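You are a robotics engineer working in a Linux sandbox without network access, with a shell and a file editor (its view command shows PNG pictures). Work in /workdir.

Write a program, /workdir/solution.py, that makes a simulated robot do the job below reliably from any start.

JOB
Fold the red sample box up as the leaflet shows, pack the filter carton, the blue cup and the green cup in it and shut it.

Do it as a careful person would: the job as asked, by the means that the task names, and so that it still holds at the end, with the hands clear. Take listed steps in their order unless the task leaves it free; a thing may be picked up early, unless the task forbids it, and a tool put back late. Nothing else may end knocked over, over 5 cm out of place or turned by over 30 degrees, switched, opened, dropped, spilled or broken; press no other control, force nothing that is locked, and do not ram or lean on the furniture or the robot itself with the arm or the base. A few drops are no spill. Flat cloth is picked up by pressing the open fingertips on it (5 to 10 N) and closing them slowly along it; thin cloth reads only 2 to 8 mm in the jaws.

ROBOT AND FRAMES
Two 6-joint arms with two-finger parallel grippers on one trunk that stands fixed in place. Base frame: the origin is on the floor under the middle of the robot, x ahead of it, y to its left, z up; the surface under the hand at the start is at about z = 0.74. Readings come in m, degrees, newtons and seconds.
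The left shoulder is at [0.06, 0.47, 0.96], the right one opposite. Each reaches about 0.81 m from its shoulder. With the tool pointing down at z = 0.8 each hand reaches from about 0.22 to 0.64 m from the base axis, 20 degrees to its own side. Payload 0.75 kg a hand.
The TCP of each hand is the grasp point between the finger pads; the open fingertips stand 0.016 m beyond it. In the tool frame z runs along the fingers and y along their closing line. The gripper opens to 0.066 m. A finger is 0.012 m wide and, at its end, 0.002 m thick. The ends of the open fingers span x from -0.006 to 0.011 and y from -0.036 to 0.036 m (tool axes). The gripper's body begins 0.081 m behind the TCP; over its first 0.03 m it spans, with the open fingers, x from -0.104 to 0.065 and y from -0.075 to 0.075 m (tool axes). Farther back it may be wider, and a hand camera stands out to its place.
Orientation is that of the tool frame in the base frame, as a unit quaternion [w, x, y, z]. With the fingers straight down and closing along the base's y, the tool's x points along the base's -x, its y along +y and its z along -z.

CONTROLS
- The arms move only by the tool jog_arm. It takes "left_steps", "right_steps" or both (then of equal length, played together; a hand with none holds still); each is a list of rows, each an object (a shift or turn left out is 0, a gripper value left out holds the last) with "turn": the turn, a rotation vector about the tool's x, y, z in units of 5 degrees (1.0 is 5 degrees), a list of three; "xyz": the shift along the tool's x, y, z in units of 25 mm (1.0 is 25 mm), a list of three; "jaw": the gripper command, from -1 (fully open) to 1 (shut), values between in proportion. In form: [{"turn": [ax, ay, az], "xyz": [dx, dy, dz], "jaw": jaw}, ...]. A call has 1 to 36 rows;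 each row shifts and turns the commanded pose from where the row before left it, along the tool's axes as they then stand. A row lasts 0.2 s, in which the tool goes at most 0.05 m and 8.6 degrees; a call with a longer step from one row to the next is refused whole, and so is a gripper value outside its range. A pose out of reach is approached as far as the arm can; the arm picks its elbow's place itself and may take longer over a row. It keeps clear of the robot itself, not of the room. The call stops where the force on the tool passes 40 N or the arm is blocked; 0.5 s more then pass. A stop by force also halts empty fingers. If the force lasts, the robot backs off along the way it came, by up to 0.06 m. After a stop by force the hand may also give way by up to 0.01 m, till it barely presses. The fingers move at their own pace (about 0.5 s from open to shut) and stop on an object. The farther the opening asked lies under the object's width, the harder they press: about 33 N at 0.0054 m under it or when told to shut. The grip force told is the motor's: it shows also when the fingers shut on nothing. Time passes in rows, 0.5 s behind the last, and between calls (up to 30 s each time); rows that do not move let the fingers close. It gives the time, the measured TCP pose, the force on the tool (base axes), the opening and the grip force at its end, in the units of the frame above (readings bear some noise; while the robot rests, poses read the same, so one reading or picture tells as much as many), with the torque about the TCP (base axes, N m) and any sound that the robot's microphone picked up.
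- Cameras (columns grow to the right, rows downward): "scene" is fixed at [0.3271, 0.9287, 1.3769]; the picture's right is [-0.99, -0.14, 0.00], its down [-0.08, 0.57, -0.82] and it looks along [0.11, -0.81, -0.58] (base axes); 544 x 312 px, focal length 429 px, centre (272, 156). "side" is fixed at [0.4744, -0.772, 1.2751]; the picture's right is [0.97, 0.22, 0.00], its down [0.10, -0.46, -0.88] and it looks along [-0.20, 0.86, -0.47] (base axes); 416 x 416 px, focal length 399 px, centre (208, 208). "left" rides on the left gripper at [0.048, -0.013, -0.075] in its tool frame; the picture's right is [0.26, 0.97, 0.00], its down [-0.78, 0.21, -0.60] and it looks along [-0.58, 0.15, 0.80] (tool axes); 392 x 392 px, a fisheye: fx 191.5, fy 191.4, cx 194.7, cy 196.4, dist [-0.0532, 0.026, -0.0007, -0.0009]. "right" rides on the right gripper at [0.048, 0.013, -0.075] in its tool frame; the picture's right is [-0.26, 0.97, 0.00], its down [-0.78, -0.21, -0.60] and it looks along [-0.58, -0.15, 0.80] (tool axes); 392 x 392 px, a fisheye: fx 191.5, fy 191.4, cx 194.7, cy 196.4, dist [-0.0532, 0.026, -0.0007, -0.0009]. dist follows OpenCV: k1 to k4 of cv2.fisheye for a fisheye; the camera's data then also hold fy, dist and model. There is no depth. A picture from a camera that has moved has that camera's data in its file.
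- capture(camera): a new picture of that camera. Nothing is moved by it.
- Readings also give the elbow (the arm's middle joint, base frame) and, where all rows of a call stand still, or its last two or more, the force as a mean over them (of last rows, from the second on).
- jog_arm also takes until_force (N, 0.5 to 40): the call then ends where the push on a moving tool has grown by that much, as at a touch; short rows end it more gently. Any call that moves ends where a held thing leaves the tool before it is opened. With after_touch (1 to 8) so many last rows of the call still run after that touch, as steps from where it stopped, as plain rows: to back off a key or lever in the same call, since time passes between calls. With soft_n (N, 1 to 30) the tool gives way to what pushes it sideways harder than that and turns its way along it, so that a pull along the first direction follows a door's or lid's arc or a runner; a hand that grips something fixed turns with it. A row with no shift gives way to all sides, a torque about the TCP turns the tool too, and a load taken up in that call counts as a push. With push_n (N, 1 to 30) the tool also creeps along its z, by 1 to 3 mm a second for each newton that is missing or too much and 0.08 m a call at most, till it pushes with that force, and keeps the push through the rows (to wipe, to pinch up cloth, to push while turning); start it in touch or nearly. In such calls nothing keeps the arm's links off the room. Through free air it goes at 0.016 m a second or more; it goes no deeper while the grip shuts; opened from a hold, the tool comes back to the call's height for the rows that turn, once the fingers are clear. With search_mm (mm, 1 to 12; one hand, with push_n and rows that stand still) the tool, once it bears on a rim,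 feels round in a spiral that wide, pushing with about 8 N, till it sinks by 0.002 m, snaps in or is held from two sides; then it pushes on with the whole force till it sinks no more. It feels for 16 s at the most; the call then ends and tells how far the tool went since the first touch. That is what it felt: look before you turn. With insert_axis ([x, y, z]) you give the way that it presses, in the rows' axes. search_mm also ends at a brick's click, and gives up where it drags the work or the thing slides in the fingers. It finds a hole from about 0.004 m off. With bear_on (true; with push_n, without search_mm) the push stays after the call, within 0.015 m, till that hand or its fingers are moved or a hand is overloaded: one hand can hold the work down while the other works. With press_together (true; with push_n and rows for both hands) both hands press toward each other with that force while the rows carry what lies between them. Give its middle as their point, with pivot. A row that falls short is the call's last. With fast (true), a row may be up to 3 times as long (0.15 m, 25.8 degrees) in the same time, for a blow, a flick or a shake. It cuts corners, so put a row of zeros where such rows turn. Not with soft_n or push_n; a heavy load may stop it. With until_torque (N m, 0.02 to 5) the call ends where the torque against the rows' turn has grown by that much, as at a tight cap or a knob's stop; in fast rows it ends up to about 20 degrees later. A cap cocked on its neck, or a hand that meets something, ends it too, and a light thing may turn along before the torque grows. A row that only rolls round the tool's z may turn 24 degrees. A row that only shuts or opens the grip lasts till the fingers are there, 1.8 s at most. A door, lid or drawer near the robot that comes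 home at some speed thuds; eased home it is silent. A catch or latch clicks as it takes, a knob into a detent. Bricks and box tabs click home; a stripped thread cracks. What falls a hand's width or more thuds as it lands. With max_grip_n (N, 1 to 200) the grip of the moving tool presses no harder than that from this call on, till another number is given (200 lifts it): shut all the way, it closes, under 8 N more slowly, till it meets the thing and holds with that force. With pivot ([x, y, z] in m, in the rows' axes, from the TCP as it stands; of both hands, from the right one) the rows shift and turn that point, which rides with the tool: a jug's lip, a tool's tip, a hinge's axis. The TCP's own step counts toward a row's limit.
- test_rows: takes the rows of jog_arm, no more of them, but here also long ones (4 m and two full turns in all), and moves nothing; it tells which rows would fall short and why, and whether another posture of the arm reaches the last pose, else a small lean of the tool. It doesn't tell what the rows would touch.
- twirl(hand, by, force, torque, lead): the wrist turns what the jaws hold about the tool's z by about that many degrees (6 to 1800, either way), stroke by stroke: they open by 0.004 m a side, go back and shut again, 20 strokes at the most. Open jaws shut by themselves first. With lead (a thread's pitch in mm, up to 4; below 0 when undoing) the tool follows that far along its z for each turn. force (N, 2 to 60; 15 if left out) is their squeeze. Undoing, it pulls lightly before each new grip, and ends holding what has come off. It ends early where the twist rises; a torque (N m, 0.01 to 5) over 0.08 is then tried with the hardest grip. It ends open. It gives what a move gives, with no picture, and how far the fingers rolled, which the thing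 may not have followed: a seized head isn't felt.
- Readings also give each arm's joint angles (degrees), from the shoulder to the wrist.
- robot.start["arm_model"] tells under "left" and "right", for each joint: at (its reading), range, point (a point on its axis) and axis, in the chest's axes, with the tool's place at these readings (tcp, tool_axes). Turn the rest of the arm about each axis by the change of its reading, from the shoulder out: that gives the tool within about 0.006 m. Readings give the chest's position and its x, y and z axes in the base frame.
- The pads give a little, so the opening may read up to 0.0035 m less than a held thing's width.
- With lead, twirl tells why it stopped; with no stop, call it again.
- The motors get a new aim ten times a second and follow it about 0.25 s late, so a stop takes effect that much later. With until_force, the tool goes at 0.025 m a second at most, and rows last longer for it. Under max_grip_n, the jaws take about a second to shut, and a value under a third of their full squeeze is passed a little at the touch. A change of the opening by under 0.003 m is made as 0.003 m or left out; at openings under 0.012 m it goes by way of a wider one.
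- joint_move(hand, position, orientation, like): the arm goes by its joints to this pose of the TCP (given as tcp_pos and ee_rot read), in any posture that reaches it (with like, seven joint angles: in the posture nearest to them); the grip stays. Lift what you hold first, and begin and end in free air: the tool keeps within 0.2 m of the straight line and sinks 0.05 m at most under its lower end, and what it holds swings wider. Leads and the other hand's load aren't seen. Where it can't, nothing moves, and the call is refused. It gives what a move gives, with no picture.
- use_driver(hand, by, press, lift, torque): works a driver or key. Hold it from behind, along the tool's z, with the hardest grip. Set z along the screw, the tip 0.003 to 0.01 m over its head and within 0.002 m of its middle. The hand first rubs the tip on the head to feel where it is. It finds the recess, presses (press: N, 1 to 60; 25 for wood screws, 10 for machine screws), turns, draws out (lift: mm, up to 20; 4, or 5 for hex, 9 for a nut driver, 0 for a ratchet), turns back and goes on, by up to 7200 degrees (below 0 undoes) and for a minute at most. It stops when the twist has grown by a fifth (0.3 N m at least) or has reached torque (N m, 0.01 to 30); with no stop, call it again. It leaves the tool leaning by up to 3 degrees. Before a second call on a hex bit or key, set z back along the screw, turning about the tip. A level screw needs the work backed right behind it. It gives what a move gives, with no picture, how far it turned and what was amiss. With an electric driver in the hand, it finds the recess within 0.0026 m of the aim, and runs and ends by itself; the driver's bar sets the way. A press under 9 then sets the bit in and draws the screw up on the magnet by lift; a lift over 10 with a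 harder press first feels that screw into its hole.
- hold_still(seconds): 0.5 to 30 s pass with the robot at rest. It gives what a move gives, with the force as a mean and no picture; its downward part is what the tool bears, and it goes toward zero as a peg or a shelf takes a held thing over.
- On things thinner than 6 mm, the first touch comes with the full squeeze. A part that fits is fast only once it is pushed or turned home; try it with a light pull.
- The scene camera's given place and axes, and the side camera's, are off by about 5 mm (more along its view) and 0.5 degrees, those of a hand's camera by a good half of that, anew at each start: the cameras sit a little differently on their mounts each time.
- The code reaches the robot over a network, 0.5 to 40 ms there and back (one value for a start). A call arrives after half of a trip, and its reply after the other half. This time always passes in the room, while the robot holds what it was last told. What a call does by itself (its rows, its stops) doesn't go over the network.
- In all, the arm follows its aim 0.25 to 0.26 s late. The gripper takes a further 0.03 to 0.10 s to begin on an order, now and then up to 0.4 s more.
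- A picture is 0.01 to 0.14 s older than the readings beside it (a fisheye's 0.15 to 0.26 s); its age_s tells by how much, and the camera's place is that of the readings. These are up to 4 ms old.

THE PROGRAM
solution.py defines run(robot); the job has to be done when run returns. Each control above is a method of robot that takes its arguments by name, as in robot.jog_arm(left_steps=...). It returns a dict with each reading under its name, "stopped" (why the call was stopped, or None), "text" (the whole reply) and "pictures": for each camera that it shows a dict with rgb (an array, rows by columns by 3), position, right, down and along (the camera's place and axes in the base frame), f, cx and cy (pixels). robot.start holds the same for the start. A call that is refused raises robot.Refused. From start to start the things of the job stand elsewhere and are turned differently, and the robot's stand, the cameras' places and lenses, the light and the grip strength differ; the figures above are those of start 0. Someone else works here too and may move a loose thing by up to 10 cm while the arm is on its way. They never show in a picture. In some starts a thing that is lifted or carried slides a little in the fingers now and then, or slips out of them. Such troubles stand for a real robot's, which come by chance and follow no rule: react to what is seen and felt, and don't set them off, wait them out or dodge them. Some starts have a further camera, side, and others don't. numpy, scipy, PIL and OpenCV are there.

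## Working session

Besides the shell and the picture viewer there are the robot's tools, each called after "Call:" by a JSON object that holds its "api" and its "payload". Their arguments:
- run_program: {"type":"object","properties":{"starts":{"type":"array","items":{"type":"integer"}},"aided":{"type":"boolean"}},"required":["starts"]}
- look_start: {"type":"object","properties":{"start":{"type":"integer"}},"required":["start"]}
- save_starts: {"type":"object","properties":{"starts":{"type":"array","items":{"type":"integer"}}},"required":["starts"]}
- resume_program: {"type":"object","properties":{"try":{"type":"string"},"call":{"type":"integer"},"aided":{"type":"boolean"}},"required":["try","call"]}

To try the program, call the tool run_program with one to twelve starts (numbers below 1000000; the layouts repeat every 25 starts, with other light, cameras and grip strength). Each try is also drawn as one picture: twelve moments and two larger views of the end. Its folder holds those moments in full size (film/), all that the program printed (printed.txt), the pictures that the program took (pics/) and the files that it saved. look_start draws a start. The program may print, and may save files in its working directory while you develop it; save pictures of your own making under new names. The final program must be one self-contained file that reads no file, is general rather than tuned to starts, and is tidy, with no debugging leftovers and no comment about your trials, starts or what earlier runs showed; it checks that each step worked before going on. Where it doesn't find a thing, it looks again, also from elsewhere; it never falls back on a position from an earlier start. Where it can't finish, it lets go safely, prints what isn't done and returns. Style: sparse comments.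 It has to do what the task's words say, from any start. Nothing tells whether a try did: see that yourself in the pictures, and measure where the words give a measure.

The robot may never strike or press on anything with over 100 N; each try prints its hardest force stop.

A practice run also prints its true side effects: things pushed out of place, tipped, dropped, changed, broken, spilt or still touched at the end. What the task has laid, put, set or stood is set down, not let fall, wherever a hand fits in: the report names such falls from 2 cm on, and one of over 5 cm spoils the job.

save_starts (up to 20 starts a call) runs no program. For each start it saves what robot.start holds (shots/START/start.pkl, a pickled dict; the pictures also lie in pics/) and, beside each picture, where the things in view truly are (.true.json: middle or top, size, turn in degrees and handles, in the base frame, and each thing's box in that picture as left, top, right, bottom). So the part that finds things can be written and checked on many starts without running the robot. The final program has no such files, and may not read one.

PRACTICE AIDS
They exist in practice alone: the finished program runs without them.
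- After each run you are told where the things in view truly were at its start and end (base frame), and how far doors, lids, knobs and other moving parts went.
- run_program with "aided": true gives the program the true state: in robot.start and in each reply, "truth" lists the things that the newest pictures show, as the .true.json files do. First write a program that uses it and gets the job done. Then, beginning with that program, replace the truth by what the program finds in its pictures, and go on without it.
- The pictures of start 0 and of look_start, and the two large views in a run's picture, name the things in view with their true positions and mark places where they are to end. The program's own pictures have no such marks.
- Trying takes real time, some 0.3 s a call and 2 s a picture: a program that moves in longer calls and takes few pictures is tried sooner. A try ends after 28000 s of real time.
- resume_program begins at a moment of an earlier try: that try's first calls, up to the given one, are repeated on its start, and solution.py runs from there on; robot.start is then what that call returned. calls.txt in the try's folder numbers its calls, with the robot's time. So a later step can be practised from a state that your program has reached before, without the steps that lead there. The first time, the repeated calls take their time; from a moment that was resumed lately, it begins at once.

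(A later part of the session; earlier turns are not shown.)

Call:
{"api": "run_program", "payload": {"starts": [52,54,58,59,61,65,68,69], "aided": true}}

```text
start 52: the program ran to its end; ended at 1360 s after 892 calls; force stops 0; side effects: none; picture: runs/093_start52/film.png
truly, at the start (base frame, m): red sample box middle [0.388, -0.023, 0.741], turned -85.0 degrees; filter carton middle [0.5, 0.247, 0.755], turned 0.0 degrees; red sample box inside top [0.39, -0.023, 0.743], turned -85.0 degrees; blue cup middle [0.348, -0.228, 0.756], turned -110.0 degrees; green cup middle [0.498, -0.216, 0.754], turned 70.0 degrees; red sample box left front ear middle [0.289, 0.085, 0.741], turned to -0.0 degrees (shut 90.0, open 0.0); red sample box left side middle [0.378, 0.093, 0.741], turned to 0.0 degrees (shut 90.0, open 0.0); red sample box left back ear middle [0.466, 0.1, 0.741], turned to 0.0 degrees (shut 90.0, open 0.0); red sample box front wall middle [0.3, -0.031, 0.741], turned to -0.0 degrees (shut 90.0, open 0.0); red sample box wall top middle [0.272, -0.033, 0.741], turned to -0.0 degrees (shut 90.0, open 0.0); red sample box inner wall middle [0.245, -0.035, 0.741], turned to -0.0 degrees (shut 90.0, open 0.0); red sample box right front ear middle [0.309, -0.146, 0.741], turned to -0.0 degrees (shut 90.0, open 0.0); red sample box right side middle [0.399, -0.138, 0.741], turned to 0.0 degrees (shut 90.0, open 0.0); red sample box back wall middle [0.477, -0.015, 0.741], turned to -0.0 degrees (shut 90.0, open 0.0); red sample box left lid wing middle [0.554, 0.097, 0.741], turned to 0.0 degrees (shut 90.0, open 0.0); red sample box right back ear middle [0.486, -0.131, 0.741], turned to 0.0 degrees (shut 90.0, open 0.0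)
truly, at the end (base frame, m): red sample box right lid wing middle [0.341, -0.129, 0.772], turned to 87.8 degrees (shut 90.0, open 0.0); red sample box right side middle [0.335, -0.13, 0.766], turned to 89.5 degrees (shut 90.0, open 0.0); red sample box lid middle [0.397, -0.061, 0.79], turned to 92.8 degrees (shut 90.0, open 0.0); red sample box back wall middle [0.443, -0.096, 0.766], turned to 87.4 degrees (shut 90.0, open 0.0); red sample box wall top middle [0.342, -0.02, 0.791], turned to 88.3 degrees (shut 90.0, open 0.0); red sample box lid flap middle [0.349, -0.025, 0.77], turned to 86.8 degrees (shut 90.0, open 0.0); red sample box inner wall middle [0.346, -0.022, 0.767], turned to 90.8 degrees (shut 90.0, open 0.0); red sample box front wall middle [0.34, -0.018, 0.766], turned to 89.4 degrees (shut 90.0, open 0.0); red sample box left side middle [0.447, 0.016, 0.766], turned to 89.5 degrees (shut 90.0, open 0.0)
truly, parts that move: red sample box left front ear turns from 90 (shut) to 0 (open) degrees: -0 at the start, -16.2 to 146 on the way, 89.6 at the end; red sample box left side turns from 90 (shut) to 0 (open) degrees: 0 at the start, 0 to 142 on the way, 89.5 at the end; red sample box left back ear turns from 90 (shut) to 0 (open) degrees: 0 at the start, -16.1 to 145 on the way, 89.6 at the end; red sample box front wall turns from 90 (shut) to 0 (open) degrees: -0 at the start, -0 to 91.1 on the way, 89.4 at the end; red sample box wall top turns from 90 (shut) to 0 (open) degrees: -0 at the start, -0.1 to 97.6 on the way, 88.3 at the end; red sample box inner wall turns from 90 (shut) to 0 (open) degrees: -0 at the start, -0 to 109 on the way, 90.8 at the end; red sample box right front ear turns from 90 (shut) to 0 (open) degrees: -0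 at the start, -18.8 to 146.1 on the way, 89.6 at the end; red sample box right side turns from 90 (shut) to 0 (open) degrees: 0 at the start, 0 to 142.9 on the way, 89.5 at the end

start 54: the program ran to its end; ended at 1339 s after 807 calls; force stops 0; side effects: none; picture: runs/093_start54/film.png
truly, at the start (base frame, m): red sample box middle [0.345, -0.085, 0.741], turned -77.0 degrees; filter carton middle [0.541, 0.202, 0.755], turned -64.0 degrees; red sample box inside top [0.347, -0.084, 0.743], turned -77.0 degrees; blue cup middle [0.375, -0.293, 0.756], turned 169.0 degrees; green cup middle [0.551, -0.228, 0.754], turned 117.0 degrees; red sample box left side middle [0.318, 0.029, 0.741], turned to 0.0 degrees (shut 90.0, open 0.0); red sample box right side middle [0.372, -0.198, 0.741], turned to 0.0 degrees (shut 90.0, open 0.0); red sample box left front ear middle [0.231, 0.008, 0.741], turned to -0.0 degrees (shut 90.0, open 0.0); red sample box right back ear middle [0.457, -0.177, 0.741], turned to 0.0 degrees (shut 90.0, open 0.0); red sample box left back ear middle [0.404, 0.049, 0.741], turned to 0.0 degrees (shut 90.0, open 0.0); red sample box right front ear middle [0.284, -0.218, 0.741], turned to -0.0 degrees (shut 90.0, open 0.0); red sample box front wall middle [0.259, -0.105, 0.741], turned to -0.0 degrees (shut 90.0, open 0.0); red sample box right lid wing middle [0.539, -0.147, 0.741], turned to 0.0 degrees (shut 90.0, open 0.0); red sample box wall top middle [0.231, -0.111, 0.741], turned to -0.0 degrees (shut 90.0, open 0.0); red sample box back wall middle [0.431, -0.064, 0.741], turned to -0.0 degrees (shut 90.0, open 0.0); red sample box inner wall middle [0.205, -0.118, 0.741], turned to -0.0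 degrees (shut 90.0, open 0.0)
truly, at the end (base frame, m): red sample box middle [0.4, -0.056, 0.741], turned -122.0 degrees; filter carton middle [0.434, -0.024, 0.758], turned -31.0 degrees; red sample box inside top [0.402, -0.057, 0.743], turned -122.0 degrees; blue cup middle [0.389, -0.056, 0.759], turned -157.0 degrees; green cup middle [0.381, -0.108, 0.757], turned 154.0 degrees; red sample box right lid wing middle [0.357, -0.133, 0.773], turned to 87.8 degrees (shut 90.0, open 0.0); red sample box right side middle [0.352, -0.134, 0.766], turned to 89.5 degrees (shut 90.0, open 0.0); red sample box right back ear middle [0.418, -0.143, 0.766], turned to 89.4 degrees (shut 90.0, open 0.0); red sample box right front ear middle [0.315, -0.077, 0.766], turned to 89.6 degrees (shut 90.0, open 0.0); red sample box lid middle [0.406, -0.06, 0.791], turned to 92.5 degrees (shut 90.0, open 0.0); red sample box back wall middle [0.456, -0.09, 0.766], turned to 87.4 degrees (shut 90.0, open 0.0); red sample box wall top middle [0.348, -0.024, 0.791], turned to 88.1 degrees (shut 90.0, open 0.0); red sample box lid flap middle [0.355, -0.028, 0.771], turned to 87.1 degrees (shut 90.0, open 0.0); red sample box inner wall middle [0.352, -0.026, 0.767], turned to 91.0 degrees (shut 90.0, open 0.0); red sample box front wall middle [0.346, -0.022, 0.766], turned to 89.4 degrees (shut 90.0, open 0.0); red sample box left front ear middle [0.382, 0.029, 0.766], turned to 89.6 degrees (shut 90.0, open 0.0)
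truly, parts that move: red sample box left side turns from 90 (shut) to 0 (open) degrees: 0 at the start, -0.1 to 141.5 on the way, 89.5 at the end; red sample box right side turns from 90 (shut) to 0 (open) degrees: 0 at the start, -0.1 to 140.5 on the way, 89.5 at the end; red sample box left front ear turns from 90 (shut) to 0 (open) degrees: -0 at the start, -14.4 to 146.1 on the way, 89.6 at the end; red sample box right back ear turns from 90 (shut) to 0 (open) degrees: 0 at the start, -12.4 to 145.7 on the way, 89.4 at the end; red sample box left back ear turns from 90 (shut) to 0 (open) degrees: 0 at the start, -14.4 to 143.8 on the way, 89.4 at the end; red sample box right front ear turns from 90 (shut) to 0 (open) degrees: -0 at the start, -12.4 to 145.5 on the way, 89.6 at the end; red sample box front wall turns from 90 (shut) to 0 (open) degrees: -0 at the start, -0 to 91.3 on the way, 89.4 at the end; red sample box right lid wing turns from 90 (shut) to 0 (open) degrees: 0 at the start, 0 to 144.7 on the way, 87.8 at the end

start 58: the program ran to its end; ended at 1322 s after 805 calls; force stops 0; side effects: none; picture: runs/093_start58/film.png
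truly, at the start (base frame, m): red sample box middle [0.328, -0.089, 0.741], turned -95.0 degrees; filter carton middle [0.333, 0.151, 0.755], turned -65.0 degrees; red sample box inside top [0.329, -0.089, 0.743], turned -95.0 degrees; blue cup middle [0.324, -0.28, 0.756], turned 107.0 degrees; green cup middle [0.378, -0.363, 0.754], turned -175.0 degrees; red sample box left side middle [0.337, 0.027, 0.741], turned to 0.0 degrees (shut 90.0, open 0.0); red sample box left back ear middle [0.425, 0.02, 0.741], turned to 0.0 degrees (shut 90.0, open 0.0); red sample box left front ear middle [0.247, 0.034, 0.741], turned to -0.0 degrees (shut 90.0, open 0.0); red sample box back wall middle [0.416, -0.096, 0.741], turned to -0.0 degrees (shut 90.0, open 0.0); red sample box front wall middle [0.239, -0.082, 0.741], turned to -0.0 degrees (shut 90.0, open 0.0); red sample box left lid wing middle [0.511, 0.002, 0.741], turned to 0.0 degrees (shut 90.0, open 0.0); red sample box wall top middle [0.211, -0.079, 0.741], turned to -0.0 degrees (shut 90.0, open 0.0); red sample box inner wall middle [0.184, -0.077, 0.741], turned to -0.0 degrees (shut 90.0, open 0.0); red sample box lid middle [0.499, -0.102, 0.741], turned to -0.0 degrees (shut 90.0, open 0.0); red sample box right side middle [0.319, -0.204, 0.741], turned to 0.0 degrees (shut 90.0, open 0.0); red sample box right back ear middle [0.406, -0.211, 0.741], turned to 0.0 degrees (shut 90.0, open 0.0)
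truly, at the end (base frame, m): red sample box middle [0.387, -0.057, 0.741], turned -127.0 degrees; filter carton middle [0.423, -0.028, 0.758], turned -37.0 degrees; red sample box inside top [0.388, -0.058, 0.743], turned -127.0 degrees; blue cup middle [0.375, -0.054, 0.759], turned 132.0 degrees; green cup middle [0.364, -0.108, 0.757], turned -135.0 degrees; red sample box right lid wing middle [0.338, -0.13, 0.773], turned to 87.8 degrees (shut 90.0, open 0.0); red sample box right side middle [0.332, -0.13, 0.766], turned to 89.6 degrees (shut 90.0, open 0.0); red sample box right back ear middle [0.398, -0.145, 0.766], turned to 89.4 degrees (shut 90.0, open 0.0); red sample box right front ear middle [0.301, -0.071, 0.766], turned to 89.6 degrees (shut 90.0, open 0.0); red sample box lid middle [0.393, -0.061, 0.791], turned to 92.5 degrees (shut 90.0, open 0.0); red sample box back wall middle [0.439, -0.096, 0.766], turned to 87.4 degrees (shut 90.0, open 0.0); red sample box wall top middle [0.338, -0.02, 0.791], turned to 87.8 degrees (shut 90.0, open 0.0); red sample box lid flap middle [0.345, -0.025, 0.771], turned to 87.1 degrees (shut 90.0, open 0.0); red sample box inner wall middle [0.341, -0.023, 0.767], turned to 91.4 degrees (shut 90.0, open 0.0); red sample box front wall middle [0.335, -0.018, 0.766], turned to 89.4 degrees (shut 90.0, open 0.0); red sample box left front ear middle [0.375, 0.03, 0.766], turned to 89.6 degrees (shut 90.0, open 0.0)
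truly, parts that move: red sample box left side turns from 90 (shut) to 0 (open) degrees: 0 at the start, 0 to 141.7 on the way, 89.6 at the end; red sample box left back ear turns from 90 (shut) to 0 (open) degrees: 0 at the start, -14.8 to 144.9 on the way, 89.4 at the end; red sample box left front ear turns from 90 (shut) to 0 (open) degrees: -0 at the start, -14.8 to 146.7 on the way, 89.6 at the end; red sample box back wall turns from 90 (shut) to 0 (open) degrees: -0 at the start, -1.1 to 90.5 on the way, 87.4 at the end; red sample box front wall turns from 90 (shut) to 0 (open) degrees: -0 at the start, -0 to 91.2 on the way, 89.4 at the end; red sample box left lid wing turns from 90 (shut) to 0 (open) degrees: 0 at the start, -5 to 143.2 on the way, 87.8 at the end; red sample box wall top turns from 90 (shut) to 0 (open) degrees: -0 at the start, -0.1 to 97.5 on the way, 87.8 at the end; red sample box inner wall turns from 90 (shut) to 0 (open) degrees: -0 at the start, -0.1 to 109 on the way, 91.4 at the end

start 59: the program ran to its end; ended at 1304 s after 810 calls; force stops 0; side effects: none; picture: runs/093_start59/film.png
truly, at the start (base frame, m): red sample box middle [0.351, -0.117, 0.741], turned -85.0 degrees; filter carton middle [0.356, 0.235, 0.755], turned 58.0 degrees; red sample box inside top [0.353, -0.117, 0.743], turned -85.0 degrees; blue cup middle [0.556, -0.301, 0.756], turned -119.0 degrees; green cup middle [0.346, -0.327, 0.754], turned -68.0 degrees; red sample box left side middle [0.341, -0.001, 0.741], turned to 0.0 degrees (shut 90.0, open 0.0); red sample box left back ear middle [0.429, 0.006, 0.741], turned to 0.0 degrees (shut 90.0, open 0.0); red sample box left front ear middle [0.252, -0.009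, 0.741], turned to -0.0 degrees (shut 90.0, open 0.0); red sample box back wall middle [0.44, -0.109, 0.741], turned to -0.0 degrees (shut 90.0, open 0.0); red sample box left lid wing middle [0.517, 0.003, 0.741], turned to 0.0 degrees (shut 90.0, open 0.0); red sample box front wall middle [0.263, -0.125, 0.741], turned to -0.0 degrees (shut 90.0, open 0.0); red sample box wall top middle [0.235, -0.127, 0.741], turned to -0.0 degrees (shut 90.0, open 0.0); red sample box inner wall middle [0.208, -0.13, 0.741], turned to -0.0 degrees (shut 90.0, open 0.0); red sample box lid middle [0.523, -0.102, 0.741], turned to -0.0 degrees (shut 90.0, open 0.0); red sample box right side middle [0.361, -0.233, 0.741], turned to 0.0 degrees (shut 90.0, open 0.0); red sample box right back ear middle [0.449, -0.225, 0.741], turned to 0.0 degrees (shut 90.0, open 0.0)
truly, at the end (base frame, m): red sample box middle [0.4, -0.062, 0.741], turned -122.0 degrees; filter carton middle [0.434, -0.03, 0.758], turned -32.0 degrees; red sample box inside top [0.402, -0.063, 0.743], turned -122.0 degrees; blue cup middle [0.388, -0.059, 0.759], turned -75.0 degrees; green cup middle [0.38, -0.117, 0.757], turned -33.0 degrees; red sample box right lid wing middle [0.357, -0.138, 0.774], turned to 87.8 degrees (shut 90.0, open 0.0); red sample box right side middle [0.352, -0.14, 0.766], turned to 89.4 degrees (shut 90.0, open 0.0); red sample box right back ear middle [0.418, -0.148, 0.766], turned to 89.4 degrees (shut 90.0, open 0.0); red sample box right front ear middle [0.316, -0.083, 0.766], turned to 89.6 degrees (shut 90.0, open 0.0); red sample box lid middle [0.406, -0.066, 0.792], turned to 91.2 degrees (shut 90.0, open 0.0); red sample box back wall middle [0.456, -0.096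, 0.766], turned to 87.3 degrees (shut 90.0, open 0.0); red sample box wall top middle [0.348, -0.029, 0.791], turned to 89.0 degrees (shut 90.0, open 0.0); red sample box lid flap middle [0.355, -0.034, 0.773], turned to 88.2 degrees (shut 90.0, open 0.0); red sample box inner wall middle [0.352, -0.031, 0.767], turned to 90.2 degrees (shut 90.0, open 0.0); red sample box front wall middle [0.346, -0.028, 0.766], turned to 89.4 degrees (shut 90.0, open 0.0); red sample box left front ear middle [0.382, 0.024, 0.766], turned to 89.6 degrees (shut 90.0, open 0.0)
truly, parts that move: red sample box left side turns from 90 (shut) to 0 (open) degrees: 0 at the start, 0 to 141 on the way, 89.4 at the end; red sample box left back ear turns from 90 (shut) to 0 (open) degrees: 0 at the start, -13.3 to 145.5 on the way, 89.4 at the end; red sample box left front ear turns from 90 (shut) to 0 (open) degrees: -0 at the start, -13.4 to 145.4 on the way, 89.6 at the end; red sample box back wall turns from 90 (shut) to 0 (open) degrees: -0 at the start, -0.7 to 90.5 on the way, 87.3 at the end; red sample box left lid wing turns from 90 (shut) to 0 (open) degrees: 0 at the start, 0 to 143.4 on the way, 87.7 at the end; red sample box front wall turns from 90 (shut) to 0 (open) degrees: -0 at the start, -0 to 91.1 on the way, 89.4 at the end; red sample box wall top turns from 90 (shut) to 0 (open) degrees: -0 at the start, -0.1 to 97.7 on the way, 89 at the end; red sample box inner wall turns from 90 (shut) to 0 (open) degrees: -0 at the start, -0.1 to 108.5 on the way, 90.2 at the end

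start 61: the program ran to its end; ended at 1420 s after 918 calls; force stops 1, the hardest at 40 N; side effects: none; picture: runs/093_start61/film.png
truly, at the start (base frame, m): red sample box middle [0.35, -0.018, 0.741], turned -94.0 degrees; filter carton middle [0.524, 0.239, 0.755], turned -31.0 degrees; red sample box inside top [0.351, -0.018, 0.743], turned -94.0 degrees; blue cup middle [0.42, -0.37, 0.756], turned -25.0 degrees; green cup middle [0.538, -0.251, 0.754], turned 62.0 degrees; red sample box left side middle [0.357, 0.098, 0.741], turned to 0.0 degrees (shut 90.0, open 0.0); red sample box left front ear middle [0.267, 0.103, 0.741], turned to -0.0 degrees (shut 90.0, open 0.0); red sample box left back ear middle [0.445, 0.092, 0.741], turned to 0.0 degrees (shut 90.0, open 0.0); red sample box front wall middle [0.261, -0.012, 0.741], turned to -0.0 degrees (shut 90.0, open 0.0); red sample box back wall middle [0.438, -0.024, 0.741], turned to -0.0 degrees (shut 90.0, open 0.0); red sample box wall top middle [0.233, -0.011, 0.741], turned to -0.0 degrees (shut 90.0, open 0.0); red sample box inner wall middle [0.206, -0.009, 0.741], turned to -0.0 degrees (shut 90.0, open 0.0); red sample box right back ear middle [0.43, -0.139, 0.741], turned to 0.0 degrees (shut 90.0, open 0.0); red sample box right side middle [0.342, -0.134, 0.741], turned to 0.0 degrees (shut 90.0, open 0.0); red sample box left lid wing middle [0.531, 0.076, 0.741], turned to 0.0 degrees (shut 90.0, open 0.0); red sample box lid middle [0.522, -0.029, 0.741], turned to -0.0 degrees (shut 90.0, open 0.0)
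truly, at the end (base frame, m): red sample box right lid wing middle [0.348, -0.122, 0.774], turned to 87.8 degrees (shut 90.0, open 0.0); red sample box right side middle [0.343, -0.123, 0.766], turned to 89.4 degrees (shut 90.0, open 0.0); red sample box lid middle [0.403, -0.054, 0.792], turned to 91.6 degrees (shut 90.0, open 0.0); red sample box back wall middle [0.45, -0.088, 0.766], turned to 87.3 degrees (shut 90.0, open 0.0); red sample box wall top middle [0.348, -0.013, 0.791], turned to 88.4 degrees (shut 90.0, open 0.0); red sample box lid flap middle [0.355, -0.018, 0.773], turned to 87.9 degrees (shut 90.0, open 0.0); red sample box inner wall middle [0.351, -0.015, 0.767], turned to 90.8 degrees (shut 90.0, open 0.0); red sample box front wall middle [0.346, -0.011, 0.766], turned to 89.4 degrees (shut 90.0, open 0.0); red sample box left side middle [0.452, 0.024, 0.766], turned to 89.4 degrees (shut 90.0, open 0.0); red sample box left lid wing middle [0.453, 0.019, 0.774], turned to 87.8 degrees (shut 90.0, open 0.0)
truly, parts that move: red sample box left side turns from 90 (shut) to 0 (open) degrees: 0 at the start, 0 to 139.9 on the way, 89.4 at the end; red sample box left front ear turns from 90 (shut) to 0 (open) degrees: -0 at the start, -11.1 to 146.5 on the way, 89.6 at the end; red sample box left back ear turns from 90 (shut) to 0 (open) degrees: 0 at the start, -11 to 144.7 on the way, 89.7 at the end; red sample box front wall turns from 90 (shut) to 0 (open) degrees: -0 at the start, -0 to 91.3 on the way, 89.4 at the end; red sample box back wall turns from 90 (shut) to 0 (open) degrees: -0 at the start, -1.5 to 90.5 on the way, 87.3 at the end; red sample box wall top turns from 90 (shut) to 0 (open) degrees: -0 at the start, -0.1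 to 97.5 on the way, 88.4 at the end; red sample box inner wall turns from 90 (shut) to 0 (open) degrees: -0 at the start, -0.1 to 109.4 on the way, 90.8 at the end; red sample box right back ear turns from 90 (shut) to 0 (open) degrees: 0 at the start, -19.3 to 145.6 on the way, 89.4 at the end

start 65: the program ran to its end; ended at 1371 s after 822 calls; force stops 1, the hardest at 40 N; side effects: none; picture: runs/093_start65/film.png
truly, at the start (base frame, m): red sample box middle [0.324, -0.195, 0.741], turned -88.0 degrees; filter carton middle [0.332, 0.134, 0.755], turned 5.0 degrees; red sample box inside top [0.325, -0.195, 0.743], turned -88.0 degrees; blue cup middle [0.357, -0.458, 0.756], turned 68.0 degrees; green cup middle [0.274, -0.422, 0.754], turned -115.0 degrees; red sample box left side middle [0.321, -0.079, 0.741], turned to 0.0 degrees (shut 90.0, open 0.0); red sample box left front ear middle [0.231, -0.081, 0.741], turned to -0.0 degrees (shut 90.0, open 0.0); red sample box left back ear middle [0.409, -0.077, 0.741], turned to 0.0 degrees (shut 90.0, open 0.0); red sample box right side middle [0.327, -0.311, 0.741], turned to 0.0 degrees (shut 90.0, open 0.0); red sample box right back ear middle [0.415, -0.308, 0.741], turned to 0.0 degrees (shut 90.0, open 0.0); red sample box right front ear middle [0.237, -0.313, 0.741], turned to -0.0 degrees (shut 90.0, open 0.0); red sample box front wall middle [0.235, -0.197, 0.741], turned to -0.0 degrees (shut 90.0, open 0.0); red sample box right lid wing middle [0.502, -0.295, 0.741], turned to 0.0 degrees (shut 90.0, open 0.0); red sample box wall top middle [0.207, -0.198, 0.741], turned to -0.0 degrees (shut 90.0, open 0.0); red sample box inner wall middle [0.18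, -0.199, 0.741], turned to -0.0 degrees (shut 90.0, open 0.0); red sample box back wall middle [0.413, -0.193, 0.741], turned to -0.0 degrees (shut 90.0, open 0.0)
truly, at the end (base frame, m): red sample box middle [0.408, -0.061, 0.741], turned -123.0 degrees; filter carton middle [0.445, -0.03, 0.758], turned -33.0 degrees; red sample box inside top [0.409, -0.062, 0.743], turned -123.0 degrees; blue cup middle [0.397, -0.059, 0.759], turned 123.0 degrees; green cup middle [0.388, -0.114, 0.757], turned -63.0 degrees; red sample box right lid wing middle [0.363, -0.137, 0.775], turned to 87.7 degrees (shut 90.0, open 0.0); red sample box right side middle [0.358, -0.138, 0.766], turned to 89.1 degrees (shut 90.0, open 0.0); red sample box right back ear middle [0.424, -0.148, 0.766], turned to 89.4 degrees (shut 90.0, open 0.0); red sample box right front ear middle [0.323, -0.08, 0.766], turned to 89.6 degrees (shut 90.0, open 0.0); red sample box lid middle [0.414, -0.065, 0.793], turned to 90.1 degrees (shut 90.0, open 0.0); red sample box back wall middle [0.462, -0.097, 0.766], turned to 87.2 degrees (shut 90.0, open 0.0); red sample box wall top middle [0.357, -0.028, 0.791], turned to 87.9 degrees (shut 90.0, open 0.0); red sample box lid flap middle [0.364, -0.032, 0.776], turned to 89.1 degrees (shut 90.0, open 0.0); red sample box inner wall middle [0.36, -0.03, 0.767], turned to 91.2 degrees (shut 90.0, open 0.0); red sample box front wall middle [0.354, -0.026, 0.766], turned to 89.4 degrees (shut 90.0, open 0.0); red sample box left front ear middle [0.391, 0.025, 0.766], turned to 89.6 degrees (shut 90.0, open 0.0)
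truly, parts that move: red sample box left side turns from 90 (shut) to 0 (open) degrees: 0 at the start, 0 to 141.2 on the way, 89.1 at the end; red sample box left front ear turns from 90 (shut) to 0 (open) degrees: -0 at the start, -13.7 to 145.6 on the way, 89.6 at the end; red sample box left back ear turns from 90 (shut) to 0 (open) degrees: 0 at the start, -13.7 to 145.4 on the way, 89.4 at the end; red sample box right side turns from 90 (shut) to 0 (open) degrees: 0 at the start, 0 to 140.6 on the way, 89.1 at the end; red sample box right back ear turns from 90 (shut) to 0 (open) degrees: 0 at the start, -12.6 to 146.6 on the way, 89.4 at the end; red sample box right front ear turns from 90 (shut) to 0 (open) degrees: -0 at the start, -12.6 to 145.8 on the way, 89.6 at the end; red sample box front wall turns from 90 (shut) to 0 (open) degrees: -0 at the start, -0 to 91.4 on the way, 89.4 at the end; red sample box right lid wing turns from 90 (shut) to 0 (open) degrees: 0 at the start, 0 to 144.1 on the way, 87.7 at the end

start 68: the program ran to its end; ended at 1315 s after 784 calls; force stops 0; side effects: none; picture: runs/093_start68/film.png
truly, at the start (base frame, m): red sample box middle [0.366, -0.175, 0.741], turned -93.0 degrees; filter carton middle [0.568, 0.049, 0.755], turned 95.0 degrees; red sample box inside top [0.368, -0.175, 0.743], turned -93.0 degrees; blue cup middle [0.299, -0.4, 0.756], turned 51.0 degrees; green cup middle [0.56, -0.389, 0.754], turned -72.0 degrees; red sample box right side middle [0.36, -0.291, 0.741], turned to 0.0 degrees (shut 90.0, open 0.0); red sample box right back ear middle [0.448, -0.295, 0.741], turned to 0.0 degrees (shut 90.0, open 0.0); red sample box left front ear middle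 [0.282, -0.055, 0.741], turned to -0.0 degrees (shut 90.0, open 0.0); red sample box left side middle [0.372, -0.059, 0.741], turned to 0.0 degrees (shut 90.0, open 0.0); red sample box right front ear middle [0.27, -0.287, 0.741], turned to -0.0 degrees (shut 90.0, open 0.0); red sample box right lid wing middle [0.536, -0.289, 0.741], turned to 0.0 degrees (shut 90.0, open 0.0); red sample box front wall middle [0.277, -0.171, 0.741], turned to -0.0 degrees (shut 90.0, open 0.0); red sample box wall top middle [0.25, -0.17, 0.741], turned to -0.0 degrees (shut 90.0, open 0.0); red sample box inner wall middle [0.222, -0.168, 0.741], turned to -0.0 degrees (shut 90.0, open 0.0); red sample box left back ear middle [0.46, -0.064, 0.741], turned to 0.0 degrees (shut 90.0, open 0.0); red sample box back wall middle [0.455, -0.18, 0.741], turned to -0.0 degrees (shut 90.0, open 0.0)
truly, at the end (base frame, m): red sample box middle [0.4, -0.056, 0.741], turned -121.0 degrees; filter carton middle [0.432, -0.023, 0.758], turned -31.0 degrees; red sample box inside top [0.401, -0.057, 0.743], turned -121.0 degrees; blue cup middle [0.388, -0.054, 0.759], turned 98.0 degrees; green cup middle [0.378, -0.11, 0.757], turned -37.0 degrees; red sample box right lid wing middle [0.358, -0.134, 0.773], turned to 87.8 degrees (shut 90.0, open 0.0); red sample box right side middle [0.353, -0.135, 0.766], turned to 89.6 degrees (shut 90.0, open 0.0); red sample box right back ear middle [0.419, -0.143, 0.766], turned to 89.4 degrees (shut 90.0, open 0.0); red sample box right front ear middle [0.315, -0.079, 0.766], turned to 89.6 degrees (shut 90.0, open 0.0); red sample box lid middle [0.406, -0.06, 0.791], turned to 92.3 degrees (shut 90.0, open 0.0); red sample box back wall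 middle [0.456, -0.09, 0.766], turned to 87.4 degrees (shut 90.0, open 0.0); red sample box wall top middle [0.348, -0.025, 0.791], turned to 87.9 degrees (shut 90.0, open 0.0); red sample box lid flap middle [0.355, -0.029, 0.771], turned to 87.3 degrees (shut 90.0, open 0.0); red sample box inner wall middle [0.351, -0.027, 0.767], turned to 91.2 degrees (shut 90.0, open 0.0); red sample box front wall middle [0.345, -0.023, 0.766], turned to 89.4 degrees (shut 90.0, open 0.0); red sample box left front ear middle [0.38, 0.028, 0.766], turned to 89.6 degrees (shut 90.0, open 0.0)
truly, parts that move: red sample box right side turns from 90 (shut) to 0 (open) degrees: 0 at the start, -0.1 to 142.4 on the way, 89.6 at the end; red sample box right back ear turns from 90 (shut) to 0 (open) degrees: 0 at the start, -17.6 to 145.5 on the way, 89.4 at the end; red sample box left front ear turns from 90 (shut) to 0 (open) degrees: -0 at the start, -14.8 to 146.3 on the way, 89.6 at the end; red sample box left side turns from 90 (shut) to 0 (open) degrees: 0 at the start, -0.1 to 141.7 on the way, 89.6 at the end; red sample box right front ear turns from 90 (shut) to 0 (open) degrees: -0 at the start, -17.6 to 145.8 on the way, 89.6 at the end; red sample box right lid wing turns from 90 (shut) to 0 (open) degrees: 0 at the start, 0 to 145 on the way, 87.8 at the end; red sample box front wall turns from 90 (shut) to 0 (open) degrees: -0 at the start, -0 to 90.9 on the way, 89.4 at the end; red sample box wall top turns from 90 (shut) to 0 (open) degrees: -0 at the start, -0.1 to 97.5 on the way, 87.9 at the end

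start 69: the program ran to its end; ended at 1376 s after 832 calls; force stops 0; side effects: none; picture: runs/093_start69/film.png
truly, at the start (base frame, m): red sample box middle [0.318, -0.126, 0.741], turned -85.0 degrees; filter carton middle [0.31, 0.127, 0.755], turned 139.0 degrees; red sample box inside top [0.32, -0.126, 0.743], turned -85.0 degrees; blue cup middle [0.265, -0.326, 0.756], turned -129.0 degrees; green cup middle [0.383, -0.316, 0.754], turned -175.0 degrees; red sample box left side middle [0.309, -0.01, 0.741], turned to 0.0 degrees (shut 90.0, open 0.0); red sample box left back ear middle [0.397, -0.004, 0.741], turned to 0.0 degrees (shut 90.0, open 0.0); red sample box back wall middle [0.406, -0.119, 0.741], turned to -0.0 degrees (shut 90.0, open 0.0); red sample box left front ear middle [0.219, -0.018, 0.741], turned to -0.0 degrees (shut 90.0, open 0.0); red sample box left lid wing middle [0.484, -0.008, 0.741], turned to 0.0 degrees (shut 90.0, open 0.0); red sample box front wall middle [0.229, -0.133, 0.741], turned to -0.0 degrees (shut 90.0, open 0.0); red sample box lid middle [0.49, -0.113, 0.741], turned to -0.0 degrees (shut 90.0, open 0.0); red sample box wall top middle [0.202, -0.135, 0.741], turned to -0.0 degrees (shut 90.0, open 0.0); red sample box right side middle [0.327, -0.242, 0.741], turned to 0.0 degrees (shut 90.0, open 0.0); red sample box inner wall middle [0.174, -0.138, 0.741], turned to -0.0 degrees (shut 90.0, open 0.0); red sample box right front ear middle [0.237, -0.249, 0.741], turned to -0.0 degrees (shut 90.0, open 0.0)
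truly, at the end (base frame, m): red sample box middle [0.388, -0.053, 0.741], turned -128.0 degrees; filter carton middle [0.425, -0.024, 0.758], turned 142.0 degrees; red sample box inside top [0.39, -0.054, 0.743], turned -128.0 degrees; blue cup middle [0.378, -0.047, 0.759], turned -112.0 degrees; green cup middle [0.366, -0.099, 0.757], turned -141.0 degrees; red sample box right lid wing middle [0.337, -0.124, 0.773], turned to 87.8 degrees (shut 90.0, open 0.0); red sample box right side middle [0.331, -0.125, 0.766], turned to 89.4 degrees (shut 90.0, open 0.0); red sample box right back ear middle [0.396, -0.141, 0.766], turned to 89.4 degrees (shut 90.0, open 0.0); red sample box right front ear middle [0.302, -0.064, 0.766], turned to 89.6 degrees (shut 90.0, open 0.0); red sample box lid middle [0.394, -0.057, 0.791], turned to 91.7 degrees (shut 90.0, open 0.0); red sample box back wall middle [0.439, -0.094, 0.766], turned to 87.3 degrees (shut 90.0, open 0.0); box leaflet middle [0.605, 0.265, 0.873], turned -95.0 degrees; red sample box wall top middle [0.341, -0.015, 0.791], turned to 88.1 degrees (shut 90.0, open 0.0); red sample box left front ear middle [0.38, 0.034, 0.766], turned to 89.6 degrees (shut 90.0, open 0.0); red sample box lid flap middle [0.347, -0.02, 0.772], turned to 87.8 degrees (shut 90.0, open 0.0); red sample box inner wall middle [0.344, -0.017, 0.767], turned to 91.0 degrees (shut 90.0, open 0.0)
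truly, parts that move: red sample box left side turns from 90 (shut) to 0 (open) degrees: 0 at the start, -0.1 to 142.4 on the way, 89.4 at the end; red sample box left back ear turns from 90 (shut) to 0 (open) degrees: 0 at the start, -17.5 to 145.4 on the way, 89.4 at the end; red sample box back wall turns from 90 (shut) to 0 (open) degrees: -0 at the start, -1.3 to 90.5 on the way, 87.3 at the end; red sample box left front ear turns from 90 (shut) to 0 (open) degrees: -0 at the start, -17.5 to 146 on the way, 89.6 at the end; red sample box left lid wing turns from 90 (shut) to 0 (open) degrees: 0 at the start, 0 to 142.9 on the way, 87.8 at the end; red sample box front wall turns from 90 (shut) to 0 (open) degrees: -0 at the start, -0 to 91 on the way, 89.4 at the end; red sample box lid turns from 90 (shut) to 0 (open) degrees: -0 at the start, -0.6 to 91.7 on the way, 91.7 at the end; red sample box wall top turns from 90 (shut) to 0 (open) degrees: -0 at the start, -0.1 to 97.5 on the way, 88.1 at the end
```

```bash
cd /workdir; ./Q 093 | sed -E 's/  [0-9]+\/[0-9]\/[0-9] .*(pinched)/ \1/'
```

```text
== 093_start52 END 892 1359.9 real 855
  S21 TIGHT right -2.5
 | 26 52 | 26 51 pinched:90/75/93 CLICK eased:90/88/91 done:89/90/90 
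== 093_start54 END 807 1338.8 real 796
  S21 TIGHT right -2.3
 | 26 34 63 | 24 50 pinched:90/70/110 CLICK eased:90/88/91 done:89/89/90 
== 093_start58 END 805 1322.2 real 793
 | 25 31 44 | 26 51 pinched:88/93/68 CLICK eased:90/88/91 done:89/89/90 
== 093_start59 END 810 1303.4 real 783
  S21 TIGHT right -3.0
 | 26 51 | 25 49 pinched:90/73/97 CLICK eased:90/89/90 done:89/90/89 
== 093_start61 END 918 1419.7 real 903
  S5 TROUBLE stopped in row 1 (right hand): the force on the tool passed its limit at 40 N (the readings are f
  S21 TIGHT right -2.6
 | 14 25 52 | 25 50! pinched:89/85/78 CLICK eased:90/87/92 done:90/89/90 
== 093_start65 END 822 1371.4 real 834
  S5 TROUBLE stopped in row 2 (right hand): the force on the tool passed its limit at 40 N (the readings are f
  S21 TIGHT right -5.1
 | 25 52 | 25 26! 51 pinched:89/91/71 CLICK eased:90/88/91 done:89/89/90 
== 093_start68 END 784 1315.0 real 782
  S21 TIGHT right -3.3
 | 25 54 | 25 51 pinched:88/92/70 CLICK eased:90/88/91 done:89/90/90 
== 093_start69 END 832 1375.8 real 805
  S8 TIGHT left -10.0
  S21 TIGHT left -7.4
 | 25 52 | 15 29 54 pinched:88/89/74 CLICK eased:90/87/92 done:89/89/90 
```

```bash
cd /workdir; for s in 61 65; do grep -B3 -m1 "^STOP" runs/093_start$s/log.txt -h | sed -E 's/ aim \[[^]]*\]//g; s/\.0([],])/\1/g' | cut -c1-110; done; t=$(grep -B1 -m1 "^STOP" runs/093_start61/log.txt | head -1 | sed -E 's/^\[([0-9]+)\].*/\1/'); awk -v t=$t '$2>=t-1 && $2<t+14' runs/093_start61/calls.txt; cat final.py; python3 final.py /tmp/final_try.py; wc /tmp/final_try.py; awk 'length>125' /tmp/final_try.py | wc -l;  awk 'length>120' /tmp/final_try.py | wc -l
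```

```text
[248] prising r err [0, -0.2, 0.2] F [6, 11, 11] w 46.5 sL=11
[249] prising r err [0.1, -0.3, 0.1] F [7, 11, 9] w 46.3 sL=16
[250] prising r err [0, -0.3, -0.5] F [6, 9, 8] w 46.3 sL=25
STOP stopped in row 2 (right hand): the held thing left the tool; the commanded pose is now the measured one
[370] prising r err [0.3, -0.1, -0.1] F [-6, -6, 22] w 49.3 sR=17 box [-0, -3, -1]
[370] prising r err [0.2, -0, -0.6] F [-7, -7, 25] w 49.0 sR=21 box [-0, -3, -1]
[371] prising r err [0.5, -0.1, -0.7] F [-7, -7, 24] w 48.7 sR=26 box [-0, -3, -1]
STOP stopped in row 2 (right hand): the force on the tool passed its limit at 40 N (the readings are from afte
177 249.1 s jog_arm
178 250.2 s jog_arm
179 256.7 s hold_still
180 258.4 s jog_arm
181 259.1 s jog_arm
182 260.4 s jog_arm
183 261.5 s jog_arm
184 263.1 s jog_arm
"""builds the final solution.py without the development hooks"""
import glob,re,py_compile,sys
src=''.join(open(f).read() for f in sorted(glob.glob('/workdir/src/[a-y]_*.py')))
src=''.join(l for l in src.splitlines(True) if not re.match(r"\s*(if .*: )?(self\.say|log)\(",l))
assert 'say(' not in src and not re.search(r'(?<![.\w])log\(',src) and 'truth' not in src
out=sys.argv[1] if len(sys.argv)>1 else '/workdir/solution.py'
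open(out,'w').write(src); py_compile.compile(out,doraise=True); print(len(src.splitlines()),'lines')
1752 lines
 1752 10458 85404 /tmp/final_try.py
12
18
```

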